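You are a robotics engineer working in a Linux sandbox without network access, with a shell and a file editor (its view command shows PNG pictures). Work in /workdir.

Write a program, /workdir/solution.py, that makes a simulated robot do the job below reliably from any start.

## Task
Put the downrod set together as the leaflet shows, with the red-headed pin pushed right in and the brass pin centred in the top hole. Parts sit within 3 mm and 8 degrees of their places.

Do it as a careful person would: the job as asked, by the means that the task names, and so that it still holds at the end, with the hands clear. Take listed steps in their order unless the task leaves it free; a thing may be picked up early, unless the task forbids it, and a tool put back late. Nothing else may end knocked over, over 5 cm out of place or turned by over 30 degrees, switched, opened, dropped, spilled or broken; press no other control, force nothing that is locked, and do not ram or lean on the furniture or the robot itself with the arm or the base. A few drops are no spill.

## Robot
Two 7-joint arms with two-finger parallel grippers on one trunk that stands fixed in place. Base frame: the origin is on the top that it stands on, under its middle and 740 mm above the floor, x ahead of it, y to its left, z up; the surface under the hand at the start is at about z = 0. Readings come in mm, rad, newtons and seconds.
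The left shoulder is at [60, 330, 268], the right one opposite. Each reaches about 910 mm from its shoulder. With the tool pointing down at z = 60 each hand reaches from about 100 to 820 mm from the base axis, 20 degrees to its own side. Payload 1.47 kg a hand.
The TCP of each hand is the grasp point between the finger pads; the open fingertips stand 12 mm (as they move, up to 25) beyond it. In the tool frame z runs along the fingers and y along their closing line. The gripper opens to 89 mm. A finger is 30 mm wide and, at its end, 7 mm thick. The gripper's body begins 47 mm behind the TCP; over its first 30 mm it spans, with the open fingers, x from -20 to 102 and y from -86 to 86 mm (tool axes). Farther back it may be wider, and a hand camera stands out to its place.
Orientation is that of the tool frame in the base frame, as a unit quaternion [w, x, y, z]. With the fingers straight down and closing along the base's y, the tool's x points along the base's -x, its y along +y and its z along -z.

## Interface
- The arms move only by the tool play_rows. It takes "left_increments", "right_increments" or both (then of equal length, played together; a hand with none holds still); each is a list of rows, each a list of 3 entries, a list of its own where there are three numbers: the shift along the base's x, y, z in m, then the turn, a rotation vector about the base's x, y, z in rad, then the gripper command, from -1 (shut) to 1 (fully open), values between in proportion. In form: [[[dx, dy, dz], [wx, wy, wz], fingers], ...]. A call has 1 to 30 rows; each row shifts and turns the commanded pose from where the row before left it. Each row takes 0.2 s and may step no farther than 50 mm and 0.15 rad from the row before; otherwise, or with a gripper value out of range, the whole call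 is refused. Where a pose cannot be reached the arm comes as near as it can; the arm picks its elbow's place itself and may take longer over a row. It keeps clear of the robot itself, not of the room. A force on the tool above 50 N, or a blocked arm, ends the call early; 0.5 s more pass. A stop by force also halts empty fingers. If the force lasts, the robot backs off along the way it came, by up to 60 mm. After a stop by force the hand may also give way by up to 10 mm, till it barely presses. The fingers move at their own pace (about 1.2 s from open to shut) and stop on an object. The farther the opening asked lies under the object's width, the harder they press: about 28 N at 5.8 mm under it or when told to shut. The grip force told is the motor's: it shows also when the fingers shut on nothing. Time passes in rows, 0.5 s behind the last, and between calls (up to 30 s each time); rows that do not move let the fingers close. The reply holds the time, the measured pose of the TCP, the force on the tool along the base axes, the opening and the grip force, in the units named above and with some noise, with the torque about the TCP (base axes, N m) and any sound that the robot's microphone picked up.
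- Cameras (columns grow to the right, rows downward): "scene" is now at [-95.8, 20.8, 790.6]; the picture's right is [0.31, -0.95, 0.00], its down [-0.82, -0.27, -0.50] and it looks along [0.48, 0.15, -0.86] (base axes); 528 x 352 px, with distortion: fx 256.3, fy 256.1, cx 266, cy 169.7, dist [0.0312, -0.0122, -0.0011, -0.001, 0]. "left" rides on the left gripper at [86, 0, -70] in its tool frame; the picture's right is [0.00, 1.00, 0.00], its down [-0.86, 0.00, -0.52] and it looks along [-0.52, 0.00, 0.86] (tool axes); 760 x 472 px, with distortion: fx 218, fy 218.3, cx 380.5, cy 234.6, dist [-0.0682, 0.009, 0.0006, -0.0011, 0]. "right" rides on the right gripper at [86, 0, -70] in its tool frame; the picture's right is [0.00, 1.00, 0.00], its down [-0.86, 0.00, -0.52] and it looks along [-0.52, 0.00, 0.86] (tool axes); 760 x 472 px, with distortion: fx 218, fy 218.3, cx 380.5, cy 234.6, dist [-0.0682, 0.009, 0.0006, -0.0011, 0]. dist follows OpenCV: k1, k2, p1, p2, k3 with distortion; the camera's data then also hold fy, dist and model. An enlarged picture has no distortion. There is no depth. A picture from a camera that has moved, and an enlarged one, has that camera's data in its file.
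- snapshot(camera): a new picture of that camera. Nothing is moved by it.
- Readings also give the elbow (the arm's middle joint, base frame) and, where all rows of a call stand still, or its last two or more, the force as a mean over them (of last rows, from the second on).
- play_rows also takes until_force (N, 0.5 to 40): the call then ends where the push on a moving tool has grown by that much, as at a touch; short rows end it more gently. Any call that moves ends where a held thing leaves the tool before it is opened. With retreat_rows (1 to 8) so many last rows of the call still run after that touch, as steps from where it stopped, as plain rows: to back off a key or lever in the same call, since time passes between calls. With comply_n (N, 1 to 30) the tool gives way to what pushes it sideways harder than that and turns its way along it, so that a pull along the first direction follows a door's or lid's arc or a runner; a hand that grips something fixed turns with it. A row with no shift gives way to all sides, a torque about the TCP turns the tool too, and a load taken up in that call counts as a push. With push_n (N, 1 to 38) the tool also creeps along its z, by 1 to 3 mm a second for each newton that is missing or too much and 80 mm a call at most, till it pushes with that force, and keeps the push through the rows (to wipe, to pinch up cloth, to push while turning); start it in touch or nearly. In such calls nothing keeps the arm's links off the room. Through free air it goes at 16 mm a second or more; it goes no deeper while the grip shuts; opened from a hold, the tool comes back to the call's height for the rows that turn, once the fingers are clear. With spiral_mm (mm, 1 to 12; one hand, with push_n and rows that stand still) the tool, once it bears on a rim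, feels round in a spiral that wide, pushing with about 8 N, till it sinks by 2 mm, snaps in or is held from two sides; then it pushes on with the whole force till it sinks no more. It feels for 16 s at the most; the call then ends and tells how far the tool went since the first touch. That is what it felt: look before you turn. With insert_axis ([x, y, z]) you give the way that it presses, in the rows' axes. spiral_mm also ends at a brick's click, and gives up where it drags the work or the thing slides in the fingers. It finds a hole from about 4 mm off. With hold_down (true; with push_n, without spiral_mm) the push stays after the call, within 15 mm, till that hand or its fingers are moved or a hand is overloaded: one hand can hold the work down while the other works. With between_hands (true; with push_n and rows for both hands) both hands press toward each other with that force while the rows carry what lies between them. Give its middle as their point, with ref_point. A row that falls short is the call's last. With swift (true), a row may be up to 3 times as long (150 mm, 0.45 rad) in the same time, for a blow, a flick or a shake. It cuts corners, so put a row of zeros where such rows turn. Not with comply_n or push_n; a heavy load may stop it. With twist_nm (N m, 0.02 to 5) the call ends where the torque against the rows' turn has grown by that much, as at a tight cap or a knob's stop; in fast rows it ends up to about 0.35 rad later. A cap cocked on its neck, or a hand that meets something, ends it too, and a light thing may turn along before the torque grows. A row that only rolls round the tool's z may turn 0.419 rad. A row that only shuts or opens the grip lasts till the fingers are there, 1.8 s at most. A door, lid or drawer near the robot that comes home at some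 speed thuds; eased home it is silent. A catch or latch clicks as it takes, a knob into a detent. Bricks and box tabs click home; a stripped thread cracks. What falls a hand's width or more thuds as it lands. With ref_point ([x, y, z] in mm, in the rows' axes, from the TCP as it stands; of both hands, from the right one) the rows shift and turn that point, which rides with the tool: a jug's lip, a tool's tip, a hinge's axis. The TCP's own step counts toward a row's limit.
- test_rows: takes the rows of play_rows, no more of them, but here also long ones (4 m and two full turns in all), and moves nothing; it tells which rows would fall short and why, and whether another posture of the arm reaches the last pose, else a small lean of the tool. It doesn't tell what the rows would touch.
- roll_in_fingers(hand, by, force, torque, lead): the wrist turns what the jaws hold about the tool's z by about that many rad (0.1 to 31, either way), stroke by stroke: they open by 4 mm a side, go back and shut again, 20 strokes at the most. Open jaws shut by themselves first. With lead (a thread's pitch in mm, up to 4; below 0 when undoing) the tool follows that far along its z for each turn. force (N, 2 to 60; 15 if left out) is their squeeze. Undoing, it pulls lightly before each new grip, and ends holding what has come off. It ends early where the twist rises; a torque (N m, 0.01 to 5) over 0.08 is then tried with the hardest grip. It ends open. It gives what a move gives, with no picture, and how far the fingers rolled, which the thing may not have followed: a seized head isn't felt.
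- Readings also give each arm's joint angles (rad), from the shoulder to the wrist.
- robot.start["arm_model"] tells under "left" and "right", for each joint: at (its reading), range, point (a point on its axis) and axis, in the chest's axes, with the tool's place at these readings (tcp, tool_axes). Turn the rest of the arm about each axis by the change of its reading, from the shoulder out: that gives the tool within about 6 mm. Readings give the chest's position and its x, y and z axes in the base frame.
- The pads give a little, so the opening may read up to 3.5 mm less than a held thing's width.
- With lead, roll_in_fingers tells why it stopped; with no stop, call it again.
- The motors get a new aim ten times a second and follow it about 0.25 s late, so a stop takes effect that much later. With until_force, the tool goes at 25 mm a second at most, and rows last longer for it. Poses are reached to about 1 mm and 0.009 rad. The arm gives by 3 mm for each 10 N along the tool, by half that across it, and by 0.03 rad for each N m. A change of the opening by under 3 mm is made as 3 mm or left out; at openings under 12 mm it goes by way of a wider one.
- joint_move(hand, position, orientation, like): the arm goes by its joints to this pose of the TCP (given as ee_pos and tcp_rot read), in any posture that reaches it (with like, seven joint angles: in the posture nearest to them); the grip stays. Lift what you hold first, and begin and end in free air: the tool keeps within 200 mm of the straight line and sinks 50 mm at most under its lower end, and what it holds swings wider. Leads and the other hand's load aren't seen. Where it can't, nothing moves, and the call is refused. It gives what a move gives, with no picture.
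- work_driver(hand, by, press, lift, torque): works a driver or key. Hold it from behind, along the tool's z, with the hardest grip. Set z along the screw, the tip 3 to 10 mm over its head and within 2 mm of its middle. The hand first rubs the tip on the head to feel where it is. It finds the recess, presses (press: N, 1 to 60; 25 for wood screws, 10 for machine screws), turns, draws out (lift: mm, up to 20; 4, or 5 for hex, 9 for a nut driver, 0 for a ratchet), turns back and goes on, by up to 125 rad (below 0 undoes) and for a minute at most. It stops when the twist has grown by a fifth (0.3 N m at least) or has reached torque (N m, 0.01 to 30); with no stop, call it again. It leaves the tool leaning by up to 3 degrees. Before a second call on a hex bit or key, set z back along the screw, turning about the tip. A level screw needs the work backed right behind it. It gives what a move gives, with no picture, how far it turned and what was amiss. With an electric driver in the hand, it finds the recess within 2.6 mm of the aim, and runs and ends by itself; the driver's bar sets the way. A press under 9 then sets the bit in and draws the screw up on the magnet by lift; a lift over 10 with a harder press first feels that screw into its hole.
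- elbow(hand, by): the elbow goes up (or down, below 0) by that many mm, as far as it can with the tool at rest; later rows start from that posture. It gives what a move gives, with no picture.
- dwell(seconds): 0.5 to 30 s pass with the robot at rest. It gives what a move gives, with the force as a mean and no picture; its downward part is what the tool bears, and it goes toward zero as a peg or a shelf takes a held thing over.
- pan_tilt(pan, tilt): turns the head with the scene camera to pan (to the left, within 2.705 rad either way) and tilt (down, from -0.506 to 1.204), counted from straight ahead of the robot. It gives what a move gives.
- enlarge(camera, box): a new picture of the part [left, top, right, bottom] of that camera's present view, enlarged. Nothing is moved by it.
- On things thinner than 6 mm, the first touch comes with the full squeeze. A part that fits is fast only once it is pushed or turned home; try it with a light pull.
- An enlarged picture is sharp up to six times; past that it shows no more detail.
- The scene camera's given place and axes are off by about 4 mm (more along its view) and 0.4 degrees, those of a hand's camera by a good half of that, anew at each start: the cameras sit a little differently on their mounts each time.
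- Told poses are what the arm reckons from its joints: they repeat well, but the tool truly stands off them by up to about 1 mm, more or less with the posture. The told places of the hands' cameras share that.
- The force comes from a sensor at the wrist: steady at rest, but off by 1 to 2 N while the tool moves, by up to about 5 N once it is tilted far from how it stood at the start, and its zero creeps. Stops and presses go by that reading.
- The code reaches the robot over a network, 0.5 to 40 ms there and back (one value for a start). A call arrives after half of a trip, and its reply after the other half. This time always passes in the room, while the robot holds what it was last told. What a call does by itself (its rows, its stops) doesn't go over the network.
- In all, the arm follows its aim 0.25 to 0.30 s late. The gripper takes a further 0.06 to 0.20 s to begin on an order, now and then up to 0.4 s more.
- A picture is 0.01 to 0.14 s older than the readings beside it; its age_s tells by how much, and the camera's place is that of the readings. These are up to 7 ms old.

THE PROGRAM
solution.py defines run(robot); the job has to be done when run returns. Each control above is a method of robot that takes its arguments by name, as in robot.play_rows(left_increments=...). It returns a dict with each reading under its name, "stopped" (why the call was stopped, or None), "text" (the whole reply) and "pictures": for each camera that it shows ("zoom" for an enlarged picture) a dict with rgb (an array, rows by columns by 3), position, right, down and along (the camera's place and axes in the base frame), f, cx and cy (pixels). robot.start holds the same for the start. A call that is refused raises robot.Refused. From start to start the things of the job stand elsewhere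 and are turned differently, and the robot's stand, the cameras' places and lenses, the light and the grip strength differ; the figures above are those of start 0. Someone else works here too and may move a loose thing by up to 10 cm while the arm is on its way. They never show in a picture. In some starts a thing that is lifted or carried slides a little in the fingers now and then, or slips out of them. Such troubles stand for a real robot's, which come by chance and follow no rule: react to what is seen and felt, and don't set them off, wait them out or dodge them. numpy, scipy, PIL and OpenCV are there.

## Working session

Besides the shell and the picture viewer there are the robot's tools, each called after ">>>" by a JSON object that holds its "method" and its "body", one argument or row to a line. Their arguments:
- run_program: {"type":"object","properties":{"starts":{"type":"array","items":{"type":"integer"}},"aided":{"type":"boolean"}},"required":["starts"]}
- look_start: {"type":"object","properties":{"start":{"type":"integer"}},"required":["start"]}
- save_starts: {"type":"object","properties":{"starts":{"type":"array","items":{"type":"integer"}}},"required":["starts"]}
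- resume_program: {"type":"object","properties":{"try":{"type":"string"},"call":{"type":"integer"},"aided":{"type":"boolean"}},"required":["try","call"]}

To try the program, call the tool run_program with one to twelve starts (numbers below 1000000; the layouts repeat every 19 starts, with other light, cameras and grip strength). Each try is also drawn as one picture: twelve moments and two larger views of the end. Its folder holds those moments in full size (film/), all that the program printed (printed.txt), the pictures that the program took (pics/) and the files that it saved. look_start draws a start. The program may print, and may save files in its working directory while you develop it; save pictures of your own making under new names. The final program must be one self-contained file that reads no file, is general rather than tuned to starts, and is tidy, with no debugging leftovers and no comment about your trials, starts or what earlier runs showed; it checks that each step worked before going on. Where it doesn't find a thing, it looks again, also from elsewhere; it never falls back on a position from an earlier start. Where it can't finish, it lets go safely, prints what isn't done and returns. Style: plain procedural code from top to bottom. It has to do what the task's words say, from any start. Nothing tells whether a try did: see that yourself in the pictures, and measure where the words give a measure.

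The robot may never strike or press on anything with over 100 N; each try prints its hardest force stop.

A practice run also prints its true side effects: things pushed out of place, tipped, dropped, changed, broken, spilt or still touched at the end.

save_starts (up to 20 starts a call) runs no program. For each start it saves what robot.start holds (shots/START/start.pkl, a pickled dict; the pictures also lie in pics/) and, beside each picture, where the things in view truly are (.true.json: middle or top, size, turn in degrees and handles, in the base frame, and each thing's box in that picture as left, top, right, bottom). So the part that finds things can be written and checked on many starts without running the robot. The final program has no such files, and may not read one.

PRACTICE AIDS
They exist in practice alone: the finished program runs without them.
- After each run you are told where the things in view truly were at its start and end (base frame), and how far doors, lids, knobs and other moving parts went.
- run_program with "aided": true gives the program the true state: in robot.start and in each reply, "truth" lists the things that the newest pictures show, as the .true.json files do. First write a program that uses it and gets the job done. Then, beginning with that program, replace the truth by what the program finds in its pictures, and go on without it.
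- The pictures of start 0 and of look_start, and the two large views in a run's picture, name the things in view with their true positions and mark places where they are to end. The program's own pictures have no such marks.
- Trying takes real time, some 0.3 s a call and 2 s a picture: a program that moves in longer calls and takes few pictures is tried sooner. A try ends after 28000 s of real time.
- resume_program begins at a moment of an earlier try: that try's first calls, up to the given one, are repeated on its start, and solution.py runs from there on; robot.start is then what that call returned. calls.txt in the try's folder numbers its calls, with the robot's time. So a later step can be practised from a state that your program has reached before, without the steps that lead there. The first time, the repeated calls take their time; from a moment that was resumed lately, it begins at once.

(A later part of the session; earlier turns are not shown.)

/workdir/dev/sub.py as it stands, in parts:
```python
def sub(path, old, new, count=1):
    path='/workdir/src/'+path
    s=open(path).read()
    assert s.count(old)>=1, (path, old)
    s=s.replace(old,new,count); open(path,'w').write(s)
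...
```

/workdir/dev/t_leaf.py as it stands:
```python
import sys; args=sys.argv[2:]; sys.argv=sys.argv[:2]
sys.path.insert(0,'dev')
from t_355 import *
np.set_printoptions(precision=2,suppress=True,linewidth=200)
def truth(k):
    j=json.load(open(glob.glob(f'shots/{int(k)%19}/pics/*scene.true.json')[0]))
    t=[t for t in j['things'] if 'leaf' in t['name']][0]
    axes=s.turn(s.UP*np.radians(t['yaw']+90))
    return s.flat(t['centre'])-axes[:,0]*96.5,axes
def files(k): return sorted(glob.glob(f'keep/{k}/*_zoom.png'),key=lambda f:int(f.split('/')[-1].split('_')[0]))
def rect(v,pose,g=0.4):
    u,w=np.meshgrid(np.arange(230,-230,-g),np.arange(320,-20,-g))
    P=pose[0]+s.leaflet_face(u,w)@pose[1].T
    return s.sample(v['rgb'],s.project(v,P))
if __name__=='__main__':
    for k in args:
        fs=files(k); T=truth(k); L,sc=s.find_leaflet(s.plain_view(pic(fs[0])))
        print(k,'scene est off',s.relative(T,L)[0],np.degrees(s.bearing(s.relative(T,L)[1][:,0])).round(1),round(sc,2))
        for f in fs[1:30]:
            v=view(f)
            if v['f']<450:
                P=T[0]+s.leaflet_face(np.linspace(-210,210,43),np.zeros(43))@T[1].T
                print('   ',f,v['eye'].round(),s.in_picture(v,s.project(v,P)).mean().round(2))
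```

```bash
cd /workdir && cp -r src src_bak_080 && cat src/e_handling.py
```

```text
def scan(robot, hand):
    """Notes where the loose things in a wide picture are."""
    view = hand_view(hand, robot.enlarge(camera=hand, box=[180, 25, 580, 273])["pictures"]["zoom"])
    refit_leaflet(view)
    mask = open_table(view)
    tints = colours(view, mask)
    loose = [name for name in TITLES if name not in view["screens"]]
    seen = {}

    def shift(name, pose):
        return apart(middle_of(name, pose), middle_of(name, parts[name]))

    def plausible(name, pose):
        """A part is not where another is, and has only left its place if that can be seen to be empty."""
        for rival, place in seen.items():
            both = SHAPES[rival]["radius"] + SHAPES[name]["radius"]
            if rival not in PINS and apart(middle_of(name, pose), middle_of(rival, place)) < both - 16:
                return False
        return name not in parts or shift(name, pose) < 14 or (
            shift(name, pose) < 130 and in_picture(view, project(view, middle_of(name, parts[name])), 40))

    def accept(candidates):
        for score, name, pose in sorted(candidates, key=lambda found: -found[0] / USUAL_SCORE[found[1]]):
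            if score > 0.78 * USUAL_SCORE[name] and name not in seen and plausible(name, pose):
                seen[name] = pose

    candidates = find_standing(view, mask, tints, [name for name in loose if name in SIGNS])
    if "holder" not in world:
        candidates += find_rod(view, tints)
    mask[cv2.dilate(tints["blue"] | tints["green"], np.ones((11, 11), np.uint8)) > 0] = 0
    for name in set(parts) - set(lost):
        blot(mask, view, skin_of(name, parts[name]), 4)
    for name in loose:
        if name in lost and name in SIGNS:
            candidates += find_fallen(view, mask, tints[SIGNS[name]["colour"]], name)
    accept(candidates)
    for name, pose in seen.items():
        blot(tints["red"], view, skin_of(name, pose), 2)
        blot(tints["gold"], view, skin_of(name, pose), 2)
    accept([found for name, tint in zip(PINS, ("red", "gold")) if name in loose
            for found in find_pin(view, tints[tint], name)])
    for name, pose in seen.items():
        if name not in measured or shift(name, pose) > 14:
            parts[name] = pose
            measured.discard(name)
    if "rod" in seen and upright(seen["rod"]) and apart(seen["rod"][0], world.get("holder", seen["rod"][0])) < 25:
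        world["holder"] = seen["rod"][0]
    rest = find_rest(view, tints["blue"])
    if rest and (cameras[hand]["known"] or "rest" not in world):
        world["rest"] = rest


def reluctance(hand, hands=SIDE):
    """A cost for changing to a hand, high if it is not among these or if its camera could not be checked."""
    unchecked = cameras[other(hand)]["known"] and not cameras[hand]["known"]
    return 4 * (hand in parked) + 60 * (unchecked or hand not in hands)


def hands_for(point):
    """The hands that may work at the point, the likelier first; one that holds something has to go on."""
    return list(held) or sorted(SIDE, key=lambda hand: apart(point, SHOULDER[hand]) + 50 * reluctance(hand))


def search(robot, names):
    """Looks over the table from one place after another until the named things are found."""
    names = set(names) - {load for load, _ in held.values()}
    places = [(*lost[name][:2], 260, twist) for name in names if name in lost for twist in (0, 1.5, -1.5)]
    places += [(350, y, 380, 0) for y in (0, 280, -280)]
    places += [(x, y, 260, twist) for twist in (0, 1.5) for x in (250, 430) for y in (-120, 120, -400, 400)]
    places += [(100, y, 260, twist) for twist in (0, 1.0) for y in (-110, 110)]
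    for x, y, z, twist in places:
        if all(name in parts or name in world for name in names):
            return
        place = np.array([x, y, z], float)
        for hand, back, more in itertools.product(hands_for(place), (0, 70), (0, 1.0, -1.0)):
            away = unit(flat(place - SHOULDER[hand]))
            push = max(230 - apart(place, SHOULDER[hand]), -back)
            if go(robot, hand, (place + push * away, tool_axes(twist + more))):
                scan(robot, hand)
                break
    missing = [name for name in TITLES if name in names and name not in parts]
    for name in missing:
        lost.setdefault(name, np.array([350.0, 0.0, 0.0]))
    if missing:
        raise Setback("cannot find the " + ", the ".join(TITLES[name] for name in missing))


def sighting(robot, hand, name, margin):
    pose, shape = parts[name], SHAPES[name]
    if name == "rod" and upright(pose):
        return look(robot, hand, pose[0] + ROD_HOLE * pose[1][:, 2], 22 + margin)
    return look(robot, hand, middle_of(name, pose), max(shape["radius"], shape["height"] / 2) + margin)


def near_rest(point):
    return "rest" in world and apart(point, world["rest"][0]) < 75


def belly(name, pose):
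    """The point on the underside of a lying pin where its weight bears."""
    along, radius = PIN_BELLIES[name]
    return pose[0] + along * pose[1][:, 2] - radius * UP


def floor_under(name, pose):
    """The height of what a pin lies on: the table or the plate of the pin rest."""
    point, (_, _, length, width, plate) = belly(name, pose), REST_BLOCKS[0]
    if not near_rest(point):
        return 0.0
    x, y, _ = np.abs((point - world["rest"][0]) @ world["rest"][1])
    return plate if (x < length and y < width) or point[2] > 0.6 * plate else 0.0


def settled(name, pose):
    """The pose without the small errors that leave a part sunk in, or a pin hovering or slightly aslant."""
    if name not in PINS:
        return shifted(pose, UP * max(-skin_of(name, pose)[:, 2].min(), 0))
    for slope in (0, RED_SLOPE) if name == "red" else (0,):
        direction = unit(unit(flat(pose[1][:, 2])) + slope * UP)
        if direction @ pose[1][:, 2] > np.cos(0.045):
            pose = middle_of(name, pose) - direction * SHAPES[name]["height"] / 2, axes_along(direction)
    hover = belly(name, pose)[2] - floor_under(name, pose)
    return shifted(pose, -hover * UP) if hover < 1.5 else pose


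def measure(name, views):
    """Refines a loose part's pose from close views. If it is not there, forgets it and returns False."""
    pose, height = parts[name], SHAPES[name]["height"]
    if name in PINS:
        pose, score = fit(name, views[:1], pose, [6, 6, 0, 0, 0, 0.15], 12, pivot=height / 2)
        if len(views) > 1:
            pose, score = fit(name, views, pose, [4, 4, 4, 0.1, 0.1, 0], 8, frame=pose[1], pivot=height / 2)
        elif near_rest(middle_of(name, pose)):
            rest, likeness = fit("rest", views, world["rest"], [2, 2, 0, 0, 0, 0.02], 5)
            world["rest"] = rest if likeness > 0.35 else world["rest"]
    elif not upright(pose) or (name in lost and name != "rod"):
        pose, score = any_attitude(name, views, middle_of(name, pose), bearing(pose[1][:, 2]), 12, [pose])
    if name not in PINS and upright(pose):
        rise = 2.0 * (name == "rod")
        standing = pose[0] if rise else flat(pose[0]), turn(UP * bearing(pose[1][:, 0]))
        pose, score = fit(name, views[-1:], standing, [8, 8, rise, 0, 0, 0], 12)
        if SHAPES[name]["holes"]:
            pose, score = fit(name, views[-1:], spun(name, views, pose), [2, 2, rise / 4, 0, 0, 0.05], 1)
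    if min(score, match(name, views[-1], pose, 0)["score"]) < 0.5 * USUAL_SCORE[name]:
        forget(name)
        return False
    parts[name] = settled(name, pose)
    measured.add(name)
    return True


# ---------------------------------------------------------------- picking up and putting down

def standing_grasps(name, origin, axes):
    width, tips = GRIPS[name]
    yaws = np.radians(np.arange(0, 360, 15))
    if name == "rod":
        yaws = bearing(axes[:, 0]) + np.radians([0, 15, -15, 30, -30, 180, 165, 195, 150, 210])
    for yaw, pitch in itertools.product(yaws, (0, 0.2, 0.35, 0.5, -0.3)):
        tool = tool_axes(yaw, pitch)
        edge = 0 if name in ("cup", "rod") else 8 * np.sign(pitch)
        contact = origin + UP * (tips + (16 - abs(edge)) * abs(np.sin(pitch)))
        for side in (CUP_WALL, -CUP_WALL) if name == "cup" else (0,):
            yield dict(pose=(contact - tool @ [edge, side, fingertip(width)], tool), width=width, gap=width + 19,
                       cost=(60 if name in ("cup", "rod") else 25) * abs(pitch), direct=True)


def pin_grasps(name, origin, axes):
    """A direct grasp holds the rear end only, with the rest of the pin standing out under the camera.

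    A pinch tells where along the pin the pads press, how far that is from their middle, and the hand's lean."""
    if name == "red":
        leans = [(0, 0), (0, 0.2), (0, -0.2), (0.3, 0), (-0.3, 0), (0.3, 0.15), (0.3, -0.15), (0, 0.45), (0, -0.45)]
        pinches = [(44, edge, *lean) for edge in (10, -10) for lean in leans] + [(44, 0, 0, 0)]
        places = (7, 15, 23, 31, 42)
    else:
        pinches = [(37.5, edge, 0, 0) for edge in (11.5, -11.5, 13, -13)]
        places = (7, 14, 21)
    pinches += [(along, edge, 0, 0) for along in places for edge in (13, 0, -13)]
    pinches += [(along, 13.5 * np.sign(pitch), pitch, 0) for along in places for pitch in (0.35, 0.7, -0.35, -0.7)]
    head = origin + np.vstack([circle(6.5, z, 8) for z in (36, 43, 50)]) @ axes.T
    for (along, edge, pitch, roll), toward, spare in itertools.product(pinches, (-1, 1), (12, 7)):
        width = 13 if name == "red" and along > RED_SHAFT else 6
        slope = -np.arcsin(toward * axes[2, 2]) + (RED_SLOPE * toward if name == "red" else 0)
        tool = tool_axes(bearing(toward * axes[:, 2]), slope + pitch, roll)
        contact = origin + along * axes[:, 2]
        floor = REST_BLOCKS[0][4] if contact[2] > width / 2 + 1.8 and near_rest(contact) else 0
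        outer = (width + spare) / 2 + 7
        corners = block((-15 - edge, 15 - edge), (-outer, outer), (0, 0), gap=99)
        depth = min(5, contact[2] - floor - 0.7 + (corners @ tool[2]).min())
        tips = contact - tool @ [edge, 0, -depth]
        x, _, z = ((head - tips) @ tool).T
        if depth > 1.1 and not (name == "red" and width < 13 and ((np.abs(x) < 16.5) & (z < 1)).any()):
            direct = along > 36 and 0 < edge < 12 and toward < 0 and pitch <= 0
            yield dict(pose=(tips - fingertip(width) * tool[:, 2], tool), width=width, gap=width + spare, direct=direct,
                       cost=30 * np.hypot(pitch, roll) + 35 * (not direct) + (12 - spare) + 5 * (abs(edge) > 12))


def tipped_cup_grasps(name, origin, axes):
    """A cup that leans on something is still taken by its wall.

    Mouth down it is too wide and too smooth, so the corners of the shut fingers go into its hole to spread there."""
    if axes[2, 2] > 0:
        for grasp in standing_grasps(name, np.zeros(3), LEVEL):
            yield dict(grasp, pose=compose((origin, align(UP, axes[:, 2])), grasp["pose"]))
        return
    for yaw, side in itertools.product(np.radians(np.arange(0, 360, 15)), (1, -1)):
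        tool = align(-UP, axes[:, 2]) @ tool_axes(yaw, side * np.pi / 4)
        yield dict(pose=(origin + 7.5 * axes[:, 2] - tool @ [15 * side, 0, fingertip(0)], tool), width=25, gap=0.0,
                   direct=False, cost=40 * (1 + tool[2, 2]))


def fallen_grasps(name, origin, axes):
    """Grasps across the widest section, leaning so that the hand can then turn the part towards upright."""
    width, along = WAISTS[name]
    axis, contact = axes[:, 2], origin + along * axes[:, 2]
    yaws = np.arange(12) * np.pi / 6 if axis[2] < -0.98 else bearing(axis) + np.array([0, np.pi])
    sideways = [(0, 22), (0, 11)] + ([] if axis[2] < -0.98 else [(roll, 11) for roll in (0.2, -0.2, 0.35, -0.35)])
    for yaw, pitch, (roll, spare) in itertools.product(yaws, (0.75, 0.6, 0.45, 0.3, 0, -0.3, -0.6, -0.9), sideways):
        tool, gap = turn(roll * axis) @ tool_axes(yaw, pitch), min(width + spare, 88.5)
        slant = np.arctan2(axis @ tool[:, 0], -axis @ tool[:, 2])
        depth = min(9, (contact[2] - 1 - np.abs(tool[2, :2]) @ [16, gap / 2 + 7]) / -tool[2, 2])
        cost = 40 * max(slant - 1, -slant - 0.6, 0) + 15 * abs(pitch) + 25 * abs(roll) + 22 - spare
        yield dict(pose=(contact - tool[:, 2] * (fingertip(width) - depth), tool), width=width, gap=gap,
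                   direct=False, cost=np.inf if depth < 2 else cost)


def grasps(name):
    """The ways to take hold of a part, each with its pose, the pose above it, its room and its cost."""
    fallen = tipped_cup_grasps if name == "cup" else fallen_grasps
    kind = pin_grasps if name in PINS else standing_grasps if upright(parts[name]) else fallen
    either_way = name in ("rod", "ring", "brass") and not upright(parts[name])
    poses = [parts[name], reversed_pose(name, parts[name])] if either_way else [parts[name]]
    options, obstacles = [dict(grasp, part=pose) for pose in poses for grasp in kind(name, *pose)], obstacles_but(name)
    top = skin_of(name, parts[name])[:, 2].max()
    for grasp in options:
        pose = grasp["pose"]
        grasp["above"] = shifted(pose, UP * max(top + 55 - pose[0][2], 45))
        grasp["room"] = -np.inf
        if grasp["cost"] < np.inf and min(strain(hand, pose) for hand in SIDE) < np.inf:
            shut = hand_points(grasp["width"])
            points = np.vstack([hand_points(grasp["gap"]), shut[shut[:, 2] > 0]])
            floor = min(pose[0][2] + (points @ pose[1][2]).min() + 0.5, 4)
            grasp["room"] = clearance([shifted(pose, UP * z) for z in (0, 12, 30, 60)], points,
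                                      obstacles[obstacles[:, 6] > floor])
        grasp["cost"] += 0.8 * max(16 - grasp["room"], 0) + 8 * max(3 - grasp["room"], 0) + 60 * (grasp["room"] < 1)
        grasp["cost"] += 25 * sum(unlike(pose, tried) < 8 for tried in botched)
    return options


def first_reached(robot, options):
    """Goes to the goal of the cheapest option that can be reached, and returns that option or None.

    An option is a dict with a cost, the hand, its goal and the poses that are to follow (then)."""
    failed = []
    for option in sorted(options, key=lambda option: option["cost"]):
        hand, goal = option["hand"], option["goal"]
        if option["cost"] == np.inf or len(failed) > 90:
            break
        if any(hand == tried and np.linalg.norm(goal[0] - pose[0]) < 30
               and np.linalg.norm(turn_between(pose[1], goal[1]) * [3, 3, 1]) < 0.4 for tried, pose in failed):
            continue
        jaws[hand] = option.get("gap", jaws[hand])
        if go(robot, hand, goal, option["then"]):
            return option
        failed.append((hand, goal))
    return None


def approach(robot, name, hands, aside):
    """Takes a hand over the best grasp that it can reach, or high up to one side of it; returns that option."""
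    options = []
    for grasp, hand, side in itertools.product(grasps(name), SIDE, (60, -60) if aside else (0,)):
        goal = shifted(grasp["above"], 100 * aside * UP + side * flat(grasp["pose"][1][:, 1]))
        cost = grasp["cost"] + strain(hand, grasp["pose"]) + reluctance(hand, hands)
< truncated lines 277-287 >
...name, parts[name]), approach(robot, name, hands, aside=True)
    if option is None:
        forget(name)
        raise Setback(f"no hand can reach the {TITLES[name]}")
    hand = option["hand"]
    scan(robot, hand)
    views = [sighting(robot, hand, name, 18)]
    if apart(middle_of(name, parts[name]), expected) > 25 or not measure(name, views):
        return None
    for patience in (10, 20, 40, np.inf):
        over = approach(robot, name, hands, aside=False)
        if over is None:
            return hand, dict(option["grasp"], room=0.0)
        hand, planned = over["hand"], over["grasp"]
        views.append(sighting(robot, hand, name, 15))
        if not measure(name, views):
            return None
        grasp = min(grasps(name), key=lambda grasp: unlike(grasp["pose"], planned["pose"]))
        if unlike(grasp["pose"], planned["pose"]) < 20 and grasp["cost"] < planned["cost"] + patience:
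            return hand, grasp
    return None


def pick(robot, name, hands=SIDE):
    """Takes hold of a loose part, if possible with one of these hands, and lifts it; returns the hand."""
    for hand in SIDE:
        unwind(robot, hand)
    for _ in range(7):
        search(robot, [name])
        hand, grasp = close_in(robot, name, hands) or (None, None)
        if hand and grasp["room"] > 1:
            take(robot, hand, name, grasp)
            return hand
        if hand and not make_room(robot, name, [grasp["pose"]], hand_points(grasp["gap"])):
            rake(robot, name)
    raise Setback(f"could not get to the {TITLES[name]}")


def take(robot, hand, name, grasp):
    inside = grasp["gap"] < grasp["width"]
    move(robot, hand, grasp["above"])
    unladen = steady_force(robot, hand, aim[hand])[2] if inside else None
    way_out[hand] = grasp["above"]
    measured.discard(name)
    botched.append(grasp["pose"])
    if not feel(robot, hand, grasp["pose"], force=6) and aim[hand][0][2] > grasp["pose"][0][2] + 1.5:
        raise Setback(f"the fingers touched something above the {TITLES[name]}")
    if inside:
        feel(robot, hand, shifted(grasp["pose"], 10 * grasp["part"][1][:, 2]), force=2, step=1.5)
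        move(robot, hand, shifted(aim[hand], -2.5 * grasp["part"][1][:, 2]))
    elif name in PINS and grasp["width"] < 10:
        feel(robot, hand, shifted(grasp["pose"], -2.5 * UP), force=2.5, step=0.5)
    width = grip(robot, hand, grasp["width"] if inside else 0.0)
    if not -3.5 < width - grasp["width"] < 3 or width < 1.5:
        jaws[hand] = grasp["gap"]
        raise Setback(f"the fingers closed to {width:.0f} mm, not on the {TITLES[name]}")
    origin, axes = relative(pose_of(hand), grasp["part"])
    if name != "cup":
        origin, axes = origin * [1, 0, 1], align(axes[:, 2], unit(axes[:, 2] * [1, 0, 1])) @ axes
    held[hand] = name, (origin, axes)
    holds[hand] = dict(width=width, direct=grasp["direct"], inside=inside)
    del parts[name]
    lost.pop(name, None)
    way_out[hand] = shifted(aim[hand], 45 * UP)
    back_off(robot, hand)
    if inside and unladen - steady_force(robot, hand, aim[hand])[2] < CUP_WEIGHT / 2 and not fit_load(robot, hand):
        way_out[hand] = aim[hand]
        feel(robot, hand, grasp["pose"], force=3)
        let_go(robot, hand)
        raise Setback(f"the {TITLES[name]} did not come up with the fingers")
    botched.clear()


def fit_load(robot, hand, view=None):
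    """Measures how the held part sits in the fingers now. False if it does not look as it should."""
    name, seat = held[hand]
    shape = SHAPES[name]
    if not cameras[hand]["known"]:
        return True
    if view is None:
        middle = middle_of(name, compose(pose_of(hand), seat))
        view = look(robot, hand, middle, max(shape["radius"], shape["height"] / 2) + 14)
    spread = dict(red=[1.5, 0.3, 1, 0, 0.04, 0.01], brass=[1.5, 0.3, 1, 0, 0.04, 0.01], cup=[3, 3, 3, 0.05, 0.06, 0],
                  rod=[2, 0.5, 3, 0.005, 0.04, 0.04]).get(name, [3, 0.7, 3, 0.01, 0.06, 0])
    pivot = (np.array([0, 0, 20]) - seat[0]) @ seat[1][:, 2]
    origin, axes = compose(view["tool"], seat)
    frame, sight, best = view["tool"][1], unit(middle_of(name, (origin, axes)) - view["eye"]), 0.0
    slides = (0,) if name in PINS else (0, 5, -5, 10, -10, 15)
    for swivel, slide in itertools.product((0, 0.12, -0.12, 0.3, -0.3), slides):
        turned = turn(swivel * frame[:, 1]) @ axes
        guess = origin + (axes - turned)[:, 2] * pivot + slide * sight, turned
        reach = np.array([4 if name == "cup" else 1.5, 13 if slide else 8])
        pose, score = fit(name, [view], guess, spread, reach, frame, pivot)
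        if score > max(best, 0.6 * USUAL_SCORE[name]):
            held[hand], best = (name, relative(view["tool"], pose)), score
        if best > 0.82 * USUAL_SCORE[name]:
            break
    return best > 0


def measure_load(robot, hand, view=None):
    if not fit_load(robot, hand, view):
        raise Setback(f"the {TITLES[held[hand][0]]} does not sit in the fingers as it should")


def tool_for(seat, axes, origin, direction):
    """The tool's pose, turned as little as may be from axes, that puts its load's origin and z there."""
    axes = align(axes @ seat[1][:, 2], direction) @ axes
    return origin - axes @ seat[0], axes


def let_go(robot, hand, by=12.0):
    name, seat = held.pop(hand)
    parts[name] = compose(pose_of(hand), seat)
    grip(robot, hand, 2.0 if holds[hand]["inside"] else now[hand + "_grip_width"] + by)


def free_spots(name, near):
    """Spots on the table, with their costs, where a part has room around it and both hands can work at it."""
    spots, obstacles = block((140, 470), (-300, 300), (0, 0), gap=10), obstacles_but(name)
    if "coupling" in measured and "red" not in fitted:
        origin, axes = parts["coupling"]
        obstacles = np.vstack([obstacles, (*origin[:2], bearing(axes[:, 0]), 100, 30, 0, SOCKET_TOP)])
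    if name == "coupling" and "brass" in parts:
        obstacles = np.vstack([obstacles, (*middle_of("brass", parts["brass"])[:2], 0, 0, 0, 30, SOCKET_TOP)])
    free = np.minimum((box_gaps(spots, obstacles) + np.where(obstacles[:, 6] < 30, 25, 0)).min(1),
                      leaflet_gap(spots) - 15)
    origin, axes = world["leaflet"]
    on_table = [pose[0] for pose in parts.values()] + list(SHOULDER.values())
    on_table += [origin + side * axes[:, 1] * LEAFLET_WIDTH / 2 for side in (1, -1)]
    hull = cv2.convexHull(np.array(on_table)[:, :2].astype(np.float32))
    outside = np.array([-cv2.pointPolygonTest(hull, (float(x), float(y)), True) for x, y, _ in spots])
    reach = np.array([np.linalg.norm(spots - shoulder, axis=1) for shoulder in SHOULDER.values()])
    cost = (-np.minimum(free, 135) + 2 * np.maximum(outside + 10, 0) + np.maximum(240 - reach.min(0), 0)
            + 0.6 * np.maximum(reach.max(0) - 560, 0) + 0.5 * np.maximum(220 - np.linalg.norm(spots, axis=1), 0)
            + 0.04 * np.linalg.norm(spots - flat(near), axis=1))
    chosen = []
    while len(chosen) < 10:
        chosen.append((spots[cost.argmin()], cost.min()))
        cost[np.linalg.norm(spots - chosen[-1][0], axis=1) < 40] = np.inf
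    return chosen


def righting(hand):
    """The pitch of the hand at which its load is as it would rest on the table."""
    name, seat = held[hand]
    slant = np.arctan2(seat[1][0, 2], -seat[1][2, 2])
    return np.sign(slant) * dict(red=np.pi / 2 - RED_SLOPE, brass=np.pi / 2).get(name, 0.0) - slant


def resting(hand, spot, yaw, limit):
    """The tool's pose that sets its load down at the spot, righted as far as a pitch within the limit does that.

    Also tells how far the load has yet to sink from there, where the hand would meet the table first."""
    name, seat = held[hand]
    axes, points = tool_axes(yaw, np.clip(righting(hand), -limit, limit)), hand_points(gap_of(hand) + 10)
    load = -(skin_of(name, seat) @ axes[2]).min()
    height = max(load + 0.3, (np.where(points[:, 2] > -40, 0.6, 6) - points @ axes[2]).max())
    return (flat(spot - axes @ middle_of(name, seat)) + height * UP, axes), height - load


def drawn_back(pose):
    return shifted(pose, -80 * pose[1][:, 2])


def put_down(robot, hand, rating=None):
    """Sets the held part on a free spot; one that had fallen over as near to upright as the table allows.

    A cup held in its hole is laid on its side, and rolls upright as the fingers are drawn back.
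    A part that has swung round in the fingers is let go where it first touches.
    rating tells a further cost for a spot and a bearing of the part's x; pins are laid along the base's x."""
    fit_load(robot, hand)
    (name, seat), inside = held[hand], holds[hand]["inside"]
    along, needed = bearing((tool_axes(0) @ seat[1])[:, 2 if name in PINS else 0]), abs(righting(hand))
    limits = [0.9, 0.7] if inside else [np.pi] + [limit for limit in (1.42, 1.3, 1.1, 0.9, 0.7, 0.5) if limit < needed]
    options, points, obstacles = [], hand_points(gap_of(hand) + 10), obstacles_but()
    for (spot, cramped), angle in itertools.product(free_spots(name, aim[hand][0]), np.arange(12) * np.pi / 12):
        rated = 0.6 * cramped + (rating(spot, angle) if rating else 0)
        for way, limit in itertools.product((angle, angle + np.pi), limits):
            goal, sink = resting(hand, spot, way - along, limit)
            poses = [goal, drawn_back(goal)] if inside else [goal]
            askew, tilt = dict(brass=abs(np.sin(way)), red=abs(way - np.pi)).get(name, 0), max(needed - limit, 0)
            falls_back = tilt > 2.1
            cost = (rated + max(strain(hand, pose) for pose in poses) + 25 * askew + sink
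                    + dict(rod=300, ball=25).get(name, 70) * tilt + 150 * falls_back)
            if cost < np.inf and sink < 14 and clearance(poses, points, obstacles) > 6:
                options.append(dict(cost=cost, hand=hand, goal=shifted(goal, 55 * UP), then=poses,
                                    plan=(spot, way - along, limit), tilt=tilt))
    option = first_reached(robot, options)
    if option is None:
        raise Setback(f"there is no place to put the {TITLES[name]}")
    seat_known = fit_load(robot, hand)
    goal, sink = resting(hand, *option["plan"])
    way_out[hand] = shifted(goal, 60 * UP)
    move(robot, hand, shifted(goal, 50 * UP))
    early = not feel(robot, hand, goal, force=4) and aim[hand][0][2] > goal[0][2] + 5
    if early and seat_known:
        barred.append((hand, goal))
        raise Setback(f"the {TITLES[name]} met something above the table")
    let_go(robot, hand, 10)
    if early or option["tilt"] > 0 or sink > 3.5:
        forget(name)
    if inside:
        way_out[hand] = drawn_back(aim[hand])
    back_off(robot, hand)


def make_room(robot, name, poses, points):
    """Moves the loose part that is most in the way of a hand in these poses; False if there is none."""
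    loose = [rival for rival in parts if rival not in fitted + [name]]
    placed = np.vstack([origin + points @ axes.T for origin, axes in poses])
    rooms = [box_gaps(placed, np.array(boxes_of(rival, parts[rival]))).min() for rival in loose]
    if min(rooms, default=30) > 10 or world.get("clearing"):
        return False
    world["clearing"] = True
    try:
        put_down(robot, pick(robot, loose[np.argmin(rooms)]))
    finally:
        world["clearing"] = False
    return True


def rakes(name):
    """The ways to push a low part 40 mm along the table, by its hindmost point, with the tips of the shut fingers.

    The rod's end also follows an edge of the fingers that bears on it halfway up and veers to one side."""
    skin, points = skin_of(name, parts[name]), hand_points(0)
    if skin[:, 2].min() > 18 or skin[:, 2].max() > 100:
        return
    floor, obstacles = floor_under(name, parts[name]) if name in PINS else 0.0, obstacles_but(name)
    obstacles = obstacles[obstacles[:, 6] > floor]
    leans = [(0, 0), (0.4, 0), (0.75, 0), (-0.4, 0), (-0.7, 0), (0, 0.4), (0, -0.4), (0, 0.7), (0, -0.7)]
    faces = [(0, 0), (np.pi, 0), *itertools.product((np.pi / 2, -np.pi / 2), (0, 11, -11))]
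    pushes = [(angle, 0, list(itertools.product(faces, leans))) for angle in np.arange(24) * np.pi / 12]
    for angle, side in itertools.product((0, np.pi), (1, -1) if name == "rod" else ()):
        stances = [((yaw, 9 * side), (pitch, pitch * side)) for yaw, pitch in ((0, -0.3), (np.pi, 0.3))]
        pushes.append((angle, 0.65 * side, stances))
    for angle, veer, stances in pushes:
        angle += bearing(parts[name][1][:, 2])
        front, way = heading(angle), heading(angle + veer)
        gaps = [min(box_gaps(skin + way * far, obstacles).min(), leaflet_gap(skin + way * far).min())
                for far in (0, 10, 20, 30, 40)]
        if min(gaps) < min(gaps[0], 2) - 1:
            continue
        hindmost = skin[skin @ front < (skin @ front).min() + 4].mean(0)
        for (yaw, aside), lean in stances:
            axes = tool_axes(angle + yaw, *lean)
            hand = points @ axes.T
            hand -= hand[hand[:, 2] < hand[:, 2].min() + 1].mean(0)
            rear = ((skin - hindmost) @ front).min() - (hand[hand[:, 2] < np.ptp(skin[:, 2]) + 2] @ front).max() - 3
            tips = flat(hindmost) + rear * front + aside * np.cross(UP, front) + (floor + 1.2) * UP
            start = tips + hand[0] - axes @ points[0], axes
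            poses = [shifted(start, by) for by in (-70 * axes[:, 2], -30 * axes[:, 2], 0, 20 * way, 43 * way)]
            room = clearance(poses, points, obstacles[obstacles[:, 6] > floor + 1])
            if room > 2:
                yield dict(goal=poses[0], then=poses[2:], gap=0.0, dbg=(veer, yaw, aside, lean),
                           cost=10 * np.hypot(*lean) + 0.5 * abs(aside) - 2 * min(room, 10) - (gaps[-1] - gaps[0]))


def rake(robot, name):
    """Pushes a part that the fingers cannot get round out into the open."""
    option = first_reached(robot, [dict(way, hand=hand, cost=way["cost"] + strain(hand, way["goal"]) + reluctance(hand))
                                   for way in rakes(name) for hand in SIDE])
    forget(name)
    if option is None:
        raise Setback(f"there is no room to take the {TITLES[name]}")
    hand, (start, _, end) = option["hand"], option["then"]
    way_out[hand] = aim[hand]
    if feel(robot, hand, start, force=4) or aim[hand][0][2] < start[0][2] + 1.5:
        feel(robot, hand, shifted(aim[hand], end[0] - start[0]), force=6, step=3)
        way_out[hand] = shifted(aim[hand], option["goal"][0] - start[0] - 0.1 * (end[0] - start[0]))
    back_off(robot, hand)


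def fetch(robot, name, hands=SIDE):
    """Gets the part into one of these hands, held so that it can be fitted; returns that hand."""
    for _ in range(7):
        for hand in list(held):
            if held[hand][0] == name and holds[hand]["direct"] and reluctance(hand, hands) < 60:
                return hand
            put_down(robot, hand)
        pick(robot, name, hands)
    raise Setback(f"could not get the right hold of the {TITLES[name]}")
```

```bash
cd /workdir && cat dev/exp_foot.py; cat dev/build.sh; cat dev/t_foot.py
```

```text
_RNG=np.random.default_rng(); _PARTS=('rod','rod','rod')
def _lay(robot,name):
    """practice only: leave a part some 70 mm before the leaflet"""
    hand=pick(robot,name); fit_load(robot,hand); seat=held[hand][1]; options=[]; T=world['leaflet']
    for _ in range(500):
        spot=T[0]+T[1]@[-_RNG.uniform(45,60)-SHAPES[name]['radius'],_RNG.uniform(-170,170),0]
        if name=='rod' and abs(seat[1][2,2])>0.8:
            axes=tool_axes(bearing(T[1][:,1])+_RNG.choice([0,np.pi]),1.3); axes=align(axes@seat[1][:,2],unit(unit(flat(axes@seat[1][:,2]))+0.25*UP))@axes
        elif name in ('rod',*PINS): axes=tool_axes(bearing(T[1][:,1])+_RNG.choice([0,np.pi])); axes=align(axes@seat[1][:,2],unit(flat(axes@seat[1][:,2])))@axes
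        else: axes=turn(UP*_RNG.uniform(0,6.28))@aim[hand][1]
        h=max(0.5-(skin_of(name,seat)@axes[2]).min(),1-(hand_points(30)@axes[2]).min())
        goal=(flat(spot-axes@middle_of(name,seat))+h*UP,axes)
        others=obstacles_but(); others=others[others[:,6]>4]
        if strain(hand,goal)<np.inf and room_for(hand,[goal])>4 and box_gaps((spot-30*T[1][:,0])[None],others).min()>25: options.append(dict(cost=strain(hand,goal)*0.3+30*_RNG.uniform(),hand=hand,goal=shifted(goal,70*UP),then=[goal]))
    o=first_reached(robot,options)
    if o is None: raise Setback('staging: no place by the leaflet')
    feel(robot,hand,o['then'][0],force=3); let_go(robot,hand,12); move(robot,hand,shifted(aim[hand],70*UP),8)
    forget(name); search(robot,[name])
    hand=[h for h in SIDE if h not in parked][0]; measure(name,[sighting(robot,hand,name,18)])
def _shove(robot,name):
    """practice only: push it to the leaflet"""
    T=world['leaflet']; way=T[1][:,0]; skin=skin_of(name,parts[name]); mid=middle_of(name,parts[name]); points=hand_points(0); options=[]
    wide=2*SHAPES[name]['radius']; gap=_RNG.uniform(-2,3)-dict(ball=9,cup=18,cover=6).get(name,0)
    for yaw,lean in ((np.pi/2,(0,0.4)),(np.pi/2,(0,-0.4)),(-np.pi/2,(0,0.4)),(-np.pi/2,(0,-0.4))):
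        axes=tool_axes(bearing(way)+yaw,*lean); h=points@axes.T; h-=h[h[:,2]<h[:,2].min()+1].mean(0)
        front=(h[h[:,2]<np.ptp(skin[:,2])*0.6]@way).max(); rear=((skin-mid)@way).min()-front-5
        tips=flat(mid)+rear*way+1.2*UP; start=(tips+h[0]-axes@points[0],axes); far=-((tips-T[0])@way+front)-wide-gap
        end=shifted(start,far*way)
        if clearance([start,end],points,obstacles_but(name))>1:
            options+=[dict(cost=strain(hd,end),hand=hd,goal=shifted(start,-70*axes[:,2]),then=[start,end],gap=0.0) for hd in SIDE]
    o=first_reached(robot,options)
    if o is None: raise Setback('staging: cannot shove')
    hand=o['hand']; feel(robot,hand,o['then'][0],force=4); feel(robot,hand,o['then'][1],force=6,step=3); move(robot,hand,shifted(aim[hand],70*UP-30*way),8)
    go(robot,hand,(np.array([300,0,280.]),tool_axes(0)))
    forget(name); lost[name]=flat(mid)-100*way+150*UP
_take3=take; _notes=[]
def _where(name):
    T=world['leaflet']; p=relative(T,parts[name]); return f"@{middle_of(name,p)[:2].round()}/{np.degrees(np.arcsin(p[1][0,2])):.0f}"
def take(robot,hand,name,grasp):
    _notes.append(f"take {name}{_where(name)}"); _take3(robot,hand,name,grasp)
_rake3=rake
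def rake(robot,name):
    _notes.append(f"rake{_where(name)}"); _rake3(robot,name)
_step3=do_step
def do_step(robot,name):
    if name=='coupling': return _step3(robot,name)
    if name!='rod': return
    for part in _PARTS:
        try:
            _say('== STAGE')
            if not any(h[0]==part for h in held.values()):
                for h in list(held): put_down(robot,h)
            _lay(robot,part); _shove(robot,part)
        except Setback as e:
            print('staging setback',e)
            try: recover(robot,False)
            except Setback as e: print('staging',e)
            continue
        _notes.clear(); t=now['time_s']; ok=False; _say('== FETCH IT')
        for k in range(4):
            try:
                recover(robot,keep=k%3!=2)
                hand=pick(robot,part); ok=True; break
            except Setback as e: _notes.append(f'[{e}]'); _say('!! SETBACK',e)
        print(part,' '.join(_notes),ok,f"{now['time_s']-t:.0f}s")
        if not ok: return
_pick3=pick
def pick(robot,name,hands=SIDE):
    for h in held:
        if held[h][0]==name: return h
    return _pick3(robot,name,hands)
#!/bin/bash
cd /workdir; cat src/[a-f]_*.py > solution.py; [ "$1" = final ] || cat dev/debug.py >> solution.py; python3 -m py_compile solution.py && wc -l solution.py
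import sys; A=sys.argv[2:]; sys.argv=sys.argv[:2]; sys.path.insert(0,'dev')
from t_leaf import *
from multiprocessing import Pool
FLIP=s.turn([np.pi,0,0])
def att(name,kind,T,rng):
    along=T[1][:,1]; a=rng.uniform(0,6.28)
    if kind=='up': return s.turn(s.UP*a)
    if kind=='down': return FLIP
    if kind=='along': return s.axes_along(along*rng.choice([-1,1])+s.UP*(s.RED_SLOPE if name=='red' else 0))
    return s.axes_along(s.heading(a)+s.UP*dict(cover=-0.85,ball=0.1,coupling=-0.6,red=s.RED_SLOPE).get(name,0))
def one(job):
    name,kind,i=job; rng=np.random.default_rng(i); k=i%19; T=truth(k)
    s.parts.clear(); s.world.clear(); s.world['leaflet']=T
    for h in s.SIDE: s.cameras[h]=dict(known=True)
    R=att(name,kind,T,rng); u=rng.uniform(-200,200)
    pose=(T[0]+T[1]@[-150,u,0]-s.flat(R[:,2])*s.SHAPES[name]['height']/2,R); pose=s.shifted(pose,-s.UP*s.skin_of(name,pose)[:,2].min())
    def gap(p):
        d,_,h=((s.skin_of(name,p)-T[0])@T[1]).T; return np.maximum((h-5)*np.cos(s.LEAFLET_SLOPE)-d*np.sin(s.LEAFLET_SLOPE),-d).min()
    for _ in range(6): pose=s.shifted(pose,T[1][:,0]*(gap(pose)-OFF))
    s.parts[name]=pose
    G=[g for g in s.grasps(name) if g['room']>1 and g['cost']<np.inf and any(s.strain(h,g['pose'])<60 and s.strain(h,g['above'])<np.inf for h in s.SIDE)]
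    if G: return 'G'
    W=[(w['cost']+s.strain(h,w['goal']),w) for w in s.rakes(name) for h in s.SIDE]; W=[w for w in W if w[0]<np.inf]
    if not W: return f'-({k},{u:.0f})'
    w=min(W,key=lambda x:x[0])[1]; d=(w['then'][-1][0]-w['then'][0][0])@T[1]
    return f"r{np.degrees(np.arctan2(-d[0],abs(d[1]))):.0f}"+(f"[{w['dbg'][0]:.1f} {w['dbg'][1]:.1f} {w['dbg'][2]} {w['dbg'][3]}]" if A[1:] and 'dbg' in w else '')
OFF=float(A[0])
for name,kind in [('rod','along'),('rod','side'),('ball','up'),('ball','down'),('ball','side'),('ring','up'),('cover','up'),('cover','down'),('cover','side'),('cup','up'),('cup','down'),('coupling','up'),('coupling','side'),('brass','along'),('brass','side'),('red','along'),('red','side')]:
    if A[1:] and name not in A[1:]: continue
    with Pool(2) as P: print(name,kind,' '.join(P.map(one,[(name,kind,i) for i in range(19)])),flush=True)
```

```bash
cd /workdir && PYTHONPATH=dev:$PYTHONPATH python3 - <<'E'
from sub import *
sub('e_handling.py', "((yaw, 9 * side), (pitch, pitch * side))", "((yaw, 5 * side), (pitch, pitch * side))")
sub('e_handling.py', "pushes.append((angle, 0.65 * side, stances))", "pushes.append((angle, 0.35 * side, stances))")
E
cat src/[a-f]_*.py > dev/cur.py; time python3 dev/t_foot.py dev/cur.py 0 rod; dev/build.sh && cat dev/exp_foot.py >> solution.py
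```

```text
rod along r75[0.0 3.1 0 (0, 0.4)] r20[0.3 3.1 5 (0.3, 0.3)] r20[-0.3 3.1 -5 (0.3, -0.3)] r-0[0.0 -1.6 11 (-0.7, 0)] G r-0[0.0 -1.6 -11 (0, 0)] r-0[0.0 -1.6 -11 (0, 0)] r0[0.0 1.6 11 (0, 0)] r0[0.0 -1.6 11 (-0.7, 0)] r-0[0.0 1.6 11 (0, 0)] r20[-0.3 0.0 -5 (-0.3, 0.3)] r0[0.0 -1.6 -11 (0, 0)] r20[0.3 3.1 5 (0.3, 0.3)] r20[-0.3 0.0 -5 (-0.3, 0.3)] r0[0.0 -1.6 11 (-0.7, 0)] r-0[0.0 1.6 11 (0, 0)] r75[0.0 3.1 0 (0, 0.7)] r-0[0.0 1.6 11 (0, 0)] r-0[0.0 1.6 11 (0, 0)]
rod side G G r18[-0.3 0.0 -5 (-0.3, 0.3)] G G G G G G G G G r71[0.0 3.1 0 (0, -0.4)] G G G G G G
2266 solution.py
real	0m13.200s
user	0m24.329s
sys	0m0.143s
```

```bash
cd /workdir && PYTHONPATH=dev:$PYTHONPATH python3 - <<'E'
from sub import *
sub('e_handling.py', "- 2 * min(room, 10) - (gaps[-1] - gaps[0]))", "- 2 * (min(room, 10) + gaps[-1] - gaps[0]))")
E
cat src/[a-f]_*.py > dev/cur.py; time python3 dev/t_foot.py dev/cur.py 0 rod; dev/build.sh && cat dev/exp_foot.py >> solution.py
```

```text
rod along r75[0.0 3.1 0 (0, 0.4)] r20[0.3 3.1 5 (0.3, 0.3)] r20[-0.3 3.1 -5 (0.3, -0.3)] r-0[0.0 -1.6 11 (-0.7, 0)] G r-0[0.0 -1.6 -11 (0, 0)] r-0[0.0 -1.6 -11 (0, 0)] r0[0.0 1.6 11 (0, 0)] r0[0.0 -1.6 11 (-0.7, 0)] r-0[0.0 1.6 11 (0, 0)] r20[-0.3 0.0 -5 (-0.3, 0.3)] r0[0.0 -1.6 -11 (0, 0)] r20[0.3 3.1 5 (0.3, 0.3)] r20[-0.3 0.0 -5 (-0.3, 0.3)] r0[0.0 -1.6 11 (-0.7, 0)] r-0[0.0 1.6 11 (0, 0)] r75[0.0 3.1 0 (0, 0.7)] r-0[0.0 1.6 11 (0, 0)] r-0[0.0 1.6 11 (0, 0)]
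rod side G G r18[-0.3 0.0 -5 (-0.3, 0.3)] G G G G G G G G G r71[0.0 3.1 0 (0, -0.4)] G G G G G G
2266 solution.py
real	0m15.285s
user	0m29.448s
sys	0m0.144s
```

```bash
cd /workdir && PYTHONPATH=dev:$PYTHONPATH python3 - <<'E'
from sub import *
sub('e_handling.py', """        stances = [((yaw, 5 * side), (pitch, pitch * side)) for yaw, pitch in ((0, -0.3), (np.pi, 0.3))]
        pushes.append((angle, 0.35 * side, stances))""", """        stances = [((yaw, 8 * side), (pitch, pitch * side)) for yaw, pitch in ((0, -0.3), (np.pi, 0.3))]
        pushes.append((angle, 0.33 * side, stances))""")
E
cat src/[a-f]_*.py > dev/cur.py; time python3 dev/t_foot.py dev/cur.py 0 rod; dev/build.sh && cat dev/exp_foot.py >> solution.py
```

```text
rod along r75[0.0 3.1 0 (0, 0.4)] r19[0.3 3.1 8 (0.3, 0.3)] r19[-0.3 3.1 -8 (0.3, -0.3)] r19[-0.3 3.1 -8 (0.3, -0.3)] G r19[0.3 0.0 8 (-0.3, -0.3)] r19[0.3 3.1 8 (0.3, 0.3)] r19[0.3 3.1 8 (0.3, 0.3)] r19[0.3 3.1 8 (0.3, 0.3)] r19[-0.3 0.0 -8 (-0.3, 0.3)] r19[-0.3 0.0 -8 (-0.3, 0.3)] r19[0.3 3.1 8 (0.3, 0.3)] r19[0.3 3.1 8 (0.3, 0.3)] r19[-0.3 0.0 -8 (-0.3, 0.3)] r19[0.3 3.1 8 (0.3, 0.3)] r19[0.3 3.1 8 (0.3, 0.3)] r75[0.0 3.1 0 (0, 0.7)] r19[0.3 3.1 8 (0.3, 0.3)] r19[0.3 3.1 8 (0.3, 0.3)]
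rod side G G r17[-0.3 0.0 -8 (-0.3, 0.3)] G G G G G G G G G r71[0.0 3.1 0 (0, -0.4)] G G G G G G
2266 solution.py
real	0m10.629s
user	0m19.355s
sys	0m0.099s
```

>>> {"method": "run_program", "body": {
  "starts": [7,2,9,18]
}}

```text
start 7: the program ran to its end; ended at 391 s after 201 calls; force stops 0; side effects: none; picture: runs/083_start7/film.png
truly, at the start (base frame, mm): motor coupling middle [212.0, 96.0, 18.0], turned -106.0 degrees; short downrod middle [370.0, 255.0, 73.0], turned -60.0 degrees; red-headed pin middle [260.0, -115.0, 8.0], turned 177.0 degrees; coupling cover middle [351.0, 104.0, 23.0], turned -83.0 degrees; trim ring middle [161.0, 262.0, 6.0], turned 128.0 degrees; ceiling cup middle [377.0, -161.0, 23.0], turned -60.0 degrees; hanger ball middle [174.0, -109.0, 15.0], turned 143.0 degrees; brass pin middle [389.0, 13.0, 3.0], turned -37.0 degrees; downrod leaflet middle [596.0, -3.0, 133.0], turned -94.0 degrees
truly, at the end (base frame, mm): motor coupling middle [190.0, 80.0, 18.0], turned -89.0 degrees; short downrod middle [445.0, 108.0, 11.0], turned -4.0 degrees; red-headed pin middle [260.0, -115.0, 8.0], turned 177.0 degrees; coupling cover middle [351.0, 104.0, 23.0], turned -83.0 degrees; trim ring middle [161.0, 262.0, 6.0], turned 128.0 degrees; ceiling cup middle [377.0, -161.0, 23.0], turned -60.0 degrees; hanger ball middle [174.0, -109.0, 15.0], turned 143.0 degrees; brass pin middle [389.0, 13.0, 3.0], turned -37.0 degrees
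rod rake@[-13. 137.]/1 rake@[-15. 174.]/-6 take rod@[-58. 175.]/-0 True 114s
staging setback staging: cannot shove
staging setback staging: cannot shove
The downrod set is together.

start 2: the program ran to its end; ended at 890 s after 449 calls; force stops 0; side effects: none; picture: runs/083_start2/film.png
truly, at the start (base frame, mm): motor coupling middle [119.0, 84.0, 18.0], turned 83.0 degrees; short downrod middle [370.0, 455.0, 73.0], turned -60.0 degrees; red-headed pin middle [322.0, 177.0, 5.0], turned 22.0 degrees; coupling cover middle [418.0, 196.0, 23.0], turned -84.0 degrees; trim ring middle [359.0, 362.0, 6.0], turned -142.0 degrees; ceiling cup middle [356.0, -32.0, 23.0], turned 43.0 degrees; hanger ball middle [246.0, 332.0, 15.0], turned -148.0 degrees; brass pin middle [263.0, 257.0, 3.0], turned 166.0 degrees; downrod leaflet middle [616.0, 171.0, 133.0], turned -88.0 degrees
truly, at the end (base frame, mm): motor coupling middle [219.0, -149.0, 18.0], turned 105.0 degrees; short downrod middle [143.0, 93.0, 73.0], turned 178.0 degrees; red-headed pin middle [323.0, 175.0, 5.0], turned 19.0 degrees; coupling cover middle [418.0, 196.0, 23.0], turned -84.0 degrees; trim ring middle [359.0, 362.0, 6.0], turned -142.0 degrees; ceiling cup middle [356.0, -32.0, 23.0], turned 43.0 degrees; hanger ball middle [246.0, 332.0, 15.0], turned -148.0 degrees; brass pin middle [263.0, 257.0, 3.0], turned 166.0 degrees
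rod take rod@[-39. 120.]/-1 True 286s
rod rake@[-12. 135.]/2 rake@[-17. 101.]/-1 rake@[-20.  65.]/-3 take rod@[-23.  28.]/4 True 171s
rod rake@[-15. 100.]/-0 rake@[-20.  65.]/-3 take rod@[-23.  28.]/-5 True 129s
The downrod set is together.

start 9: the program ran to its end; ended at 1397 s after 795 calls; force stops 0; side effects: none; picture: runs/083_start9/film.png
truly, at the start (base frame, mm): motor coupling middle [112.0, -138.0, 18.0], turned 145.0 degrees; short downrod middle [370.0, 255.0, 73.0], turned -60.0 degrees; red-headed pin middle [262.0, -124.0, 16.0], turned -90.0 degrees; coupling cover middle [494.0, 356.0, 23.0], turned 30.0 degrees; trim ring middle [218.0, 241.0, 6.0], turned 129.0 degrees; ceiling cup middle [184.0, 63.0, 23.0], turned 36.0 degrees; hanger ball middle [447.0, 3.0, 15.0], turned -70.0 degrees; brass pin middle [305.0, 57.0, 3.0], turned -42.0 degrees; downrod leaflet middle [617.0, 3.0, 133.0], turned -90.0 degrees
truly, at the end (base frame, mm): motor coupling middle [411.0, 120.0, 18.0], turned 150.0 degrees; short downrod middle [504.0, 154.0, 10.0], turned 173.0 degrees; red-headed pin middle [262.0, -124.0, 16.0], turned -90.0 degrees; coupling cover middle [494.0, 356.0, 23.0], turned 30.0 degrees; trim ring middle [218.0, 241.0, 6.0], turned 129.0 degrees; ceiling cup middle [184.0, 63.0, 23.0], turned 36.0 degrees; hanger ball middle [390.0, -19.0, 15.0], turned -53.0 degrees; brass pin middle [305.0, 57.0, 3.0], turned -42.0 degrees
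rod rake@[-13. -80.]/2 rake@[-16. -45.]/5 take ball@[-77.   3.]/0 rake@[-17.  -9.]/6 rake@[-19.  30.]/7 take rod@[-25.  57.]/13 True 235s
staging setback the rod slipped out of the fingers
rod rake@[-9. 41.]/0 rake@[-13.  78.]/3 rake@[-16. 115.]/5 take coupling@[-114.  117.]/0 take coupling@[-112.  117.]/0 [the coupling slipped out of the fingers] take coupling@[-115.  116.]/0 [the coupling slipped out of the fingers] take coupling@[-114.  116.]/0 take coupling@[-112.  119.]/0 take coupling@[-112.  115.]/0 take coupling@[-112.  115.]/0 take coupling@[-112.  116.]/0 take coupling@[-112.  116.]/0 take coupling@[-112.  116.]/0 [could not get to the rod] take coupling@[-112.  116.]/0 take coupling@[-113.  115.]/0 take coupling@[-111.  119.]/0 take coupling@[-112.  116.]/0 take coupling@[-112.  116.]/0 take coupling@[-111.  117.]/0 take coupling@[-113.  115.]/0 [could not get to the rod] False 835s
The downrod set is together.

start 18: the program ran to its end; ended at 1273 s after 606 calls; force stops 0; side effects: none; picture: runs/083_start18/film.png
truly, at the start (base frame, mm): motor coupling middle [323.0, -20.0, 18.0], turned 124.0 degrees; short downrod middle [370.0, 255.0, 73.0], turned -60.0 degrees; red-headed pin middle [158.0, -212.0, 5.0], turned 130.0 degrees; coupling cover middle [145.0, 72.0, 23.0], turned 5.0 degrees; trim ring middle [416.0, 322.0, 6.0], turned -20.0 degrees; ceiling cup middle [370.0, -281.0, 23.0], turned 81.0 degrees; hanger ball middle [252.0, 73.0, 15.0], turned 74.0 degrees; brass pin middle [332.0, -117.0, 6.0], turned -94.0 degrees; downrod leaflet middle [608.0, 120.0, 133.0], turned -98.0 degrees
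truly, at the end (base frame, mm): motor coupling middle [371.0, 18.0, 18.0], turned 121.0 degrees; short downrod middle [260.0, 201.0, 73.0], turned -130.0 degrees; red-headed pin middle [158.0, -212.0, 5.0], turned 130.0 degrees; coupling cover middle [145.0, 72.0, 23.0], turned 5.0 degrees; trim ring middle [416.0, 322.0, 6.0], turned -20.0 degrees; ceiling cup middle [370.0, -281.0, 23.0], turned 81.0 degrees; hanger ball middle [252.0, 73.0, 15.0], turned 74.0 degrees; brass pin middle [332.0, -117.0, 6.0], turned -94.0 degrees
rod rake@[-12.  47.]/1 rake@[-12.  11.]/3 rake@[-16. -26.]/6 rake@[-17. -63.]/7 rake@[-19. -99.]/-9 rake@[ -20. -137.]/9 take rod@[ -25. -103.]/2 True 308s
rod rake@[-12. -68.]/1 rake@[ -14. -104.]/4 rake@[ -16. -140.]/6 rake@[ -19. -106.]/0 rake@[ -17. -140.]/6 rake@[ -21. -105.]/0 rake@[ -19. -140.]/6 [could not get to the rod] take rod@[ -23. -105.]/-1 True 335s
rod rake@[-12.  33.]/-0 rake@[-14.  69.]/-5 rake@[-18. 106.]/6 rake@[-19.  73.]/1 rake@[-18. 107.]/6 rake@[-19. 140.]/8 rake@[-17. 172.]/12 [could not get to the rod] take rod@[-24. 165.]/2 True 302s
The downrod set is together.
```

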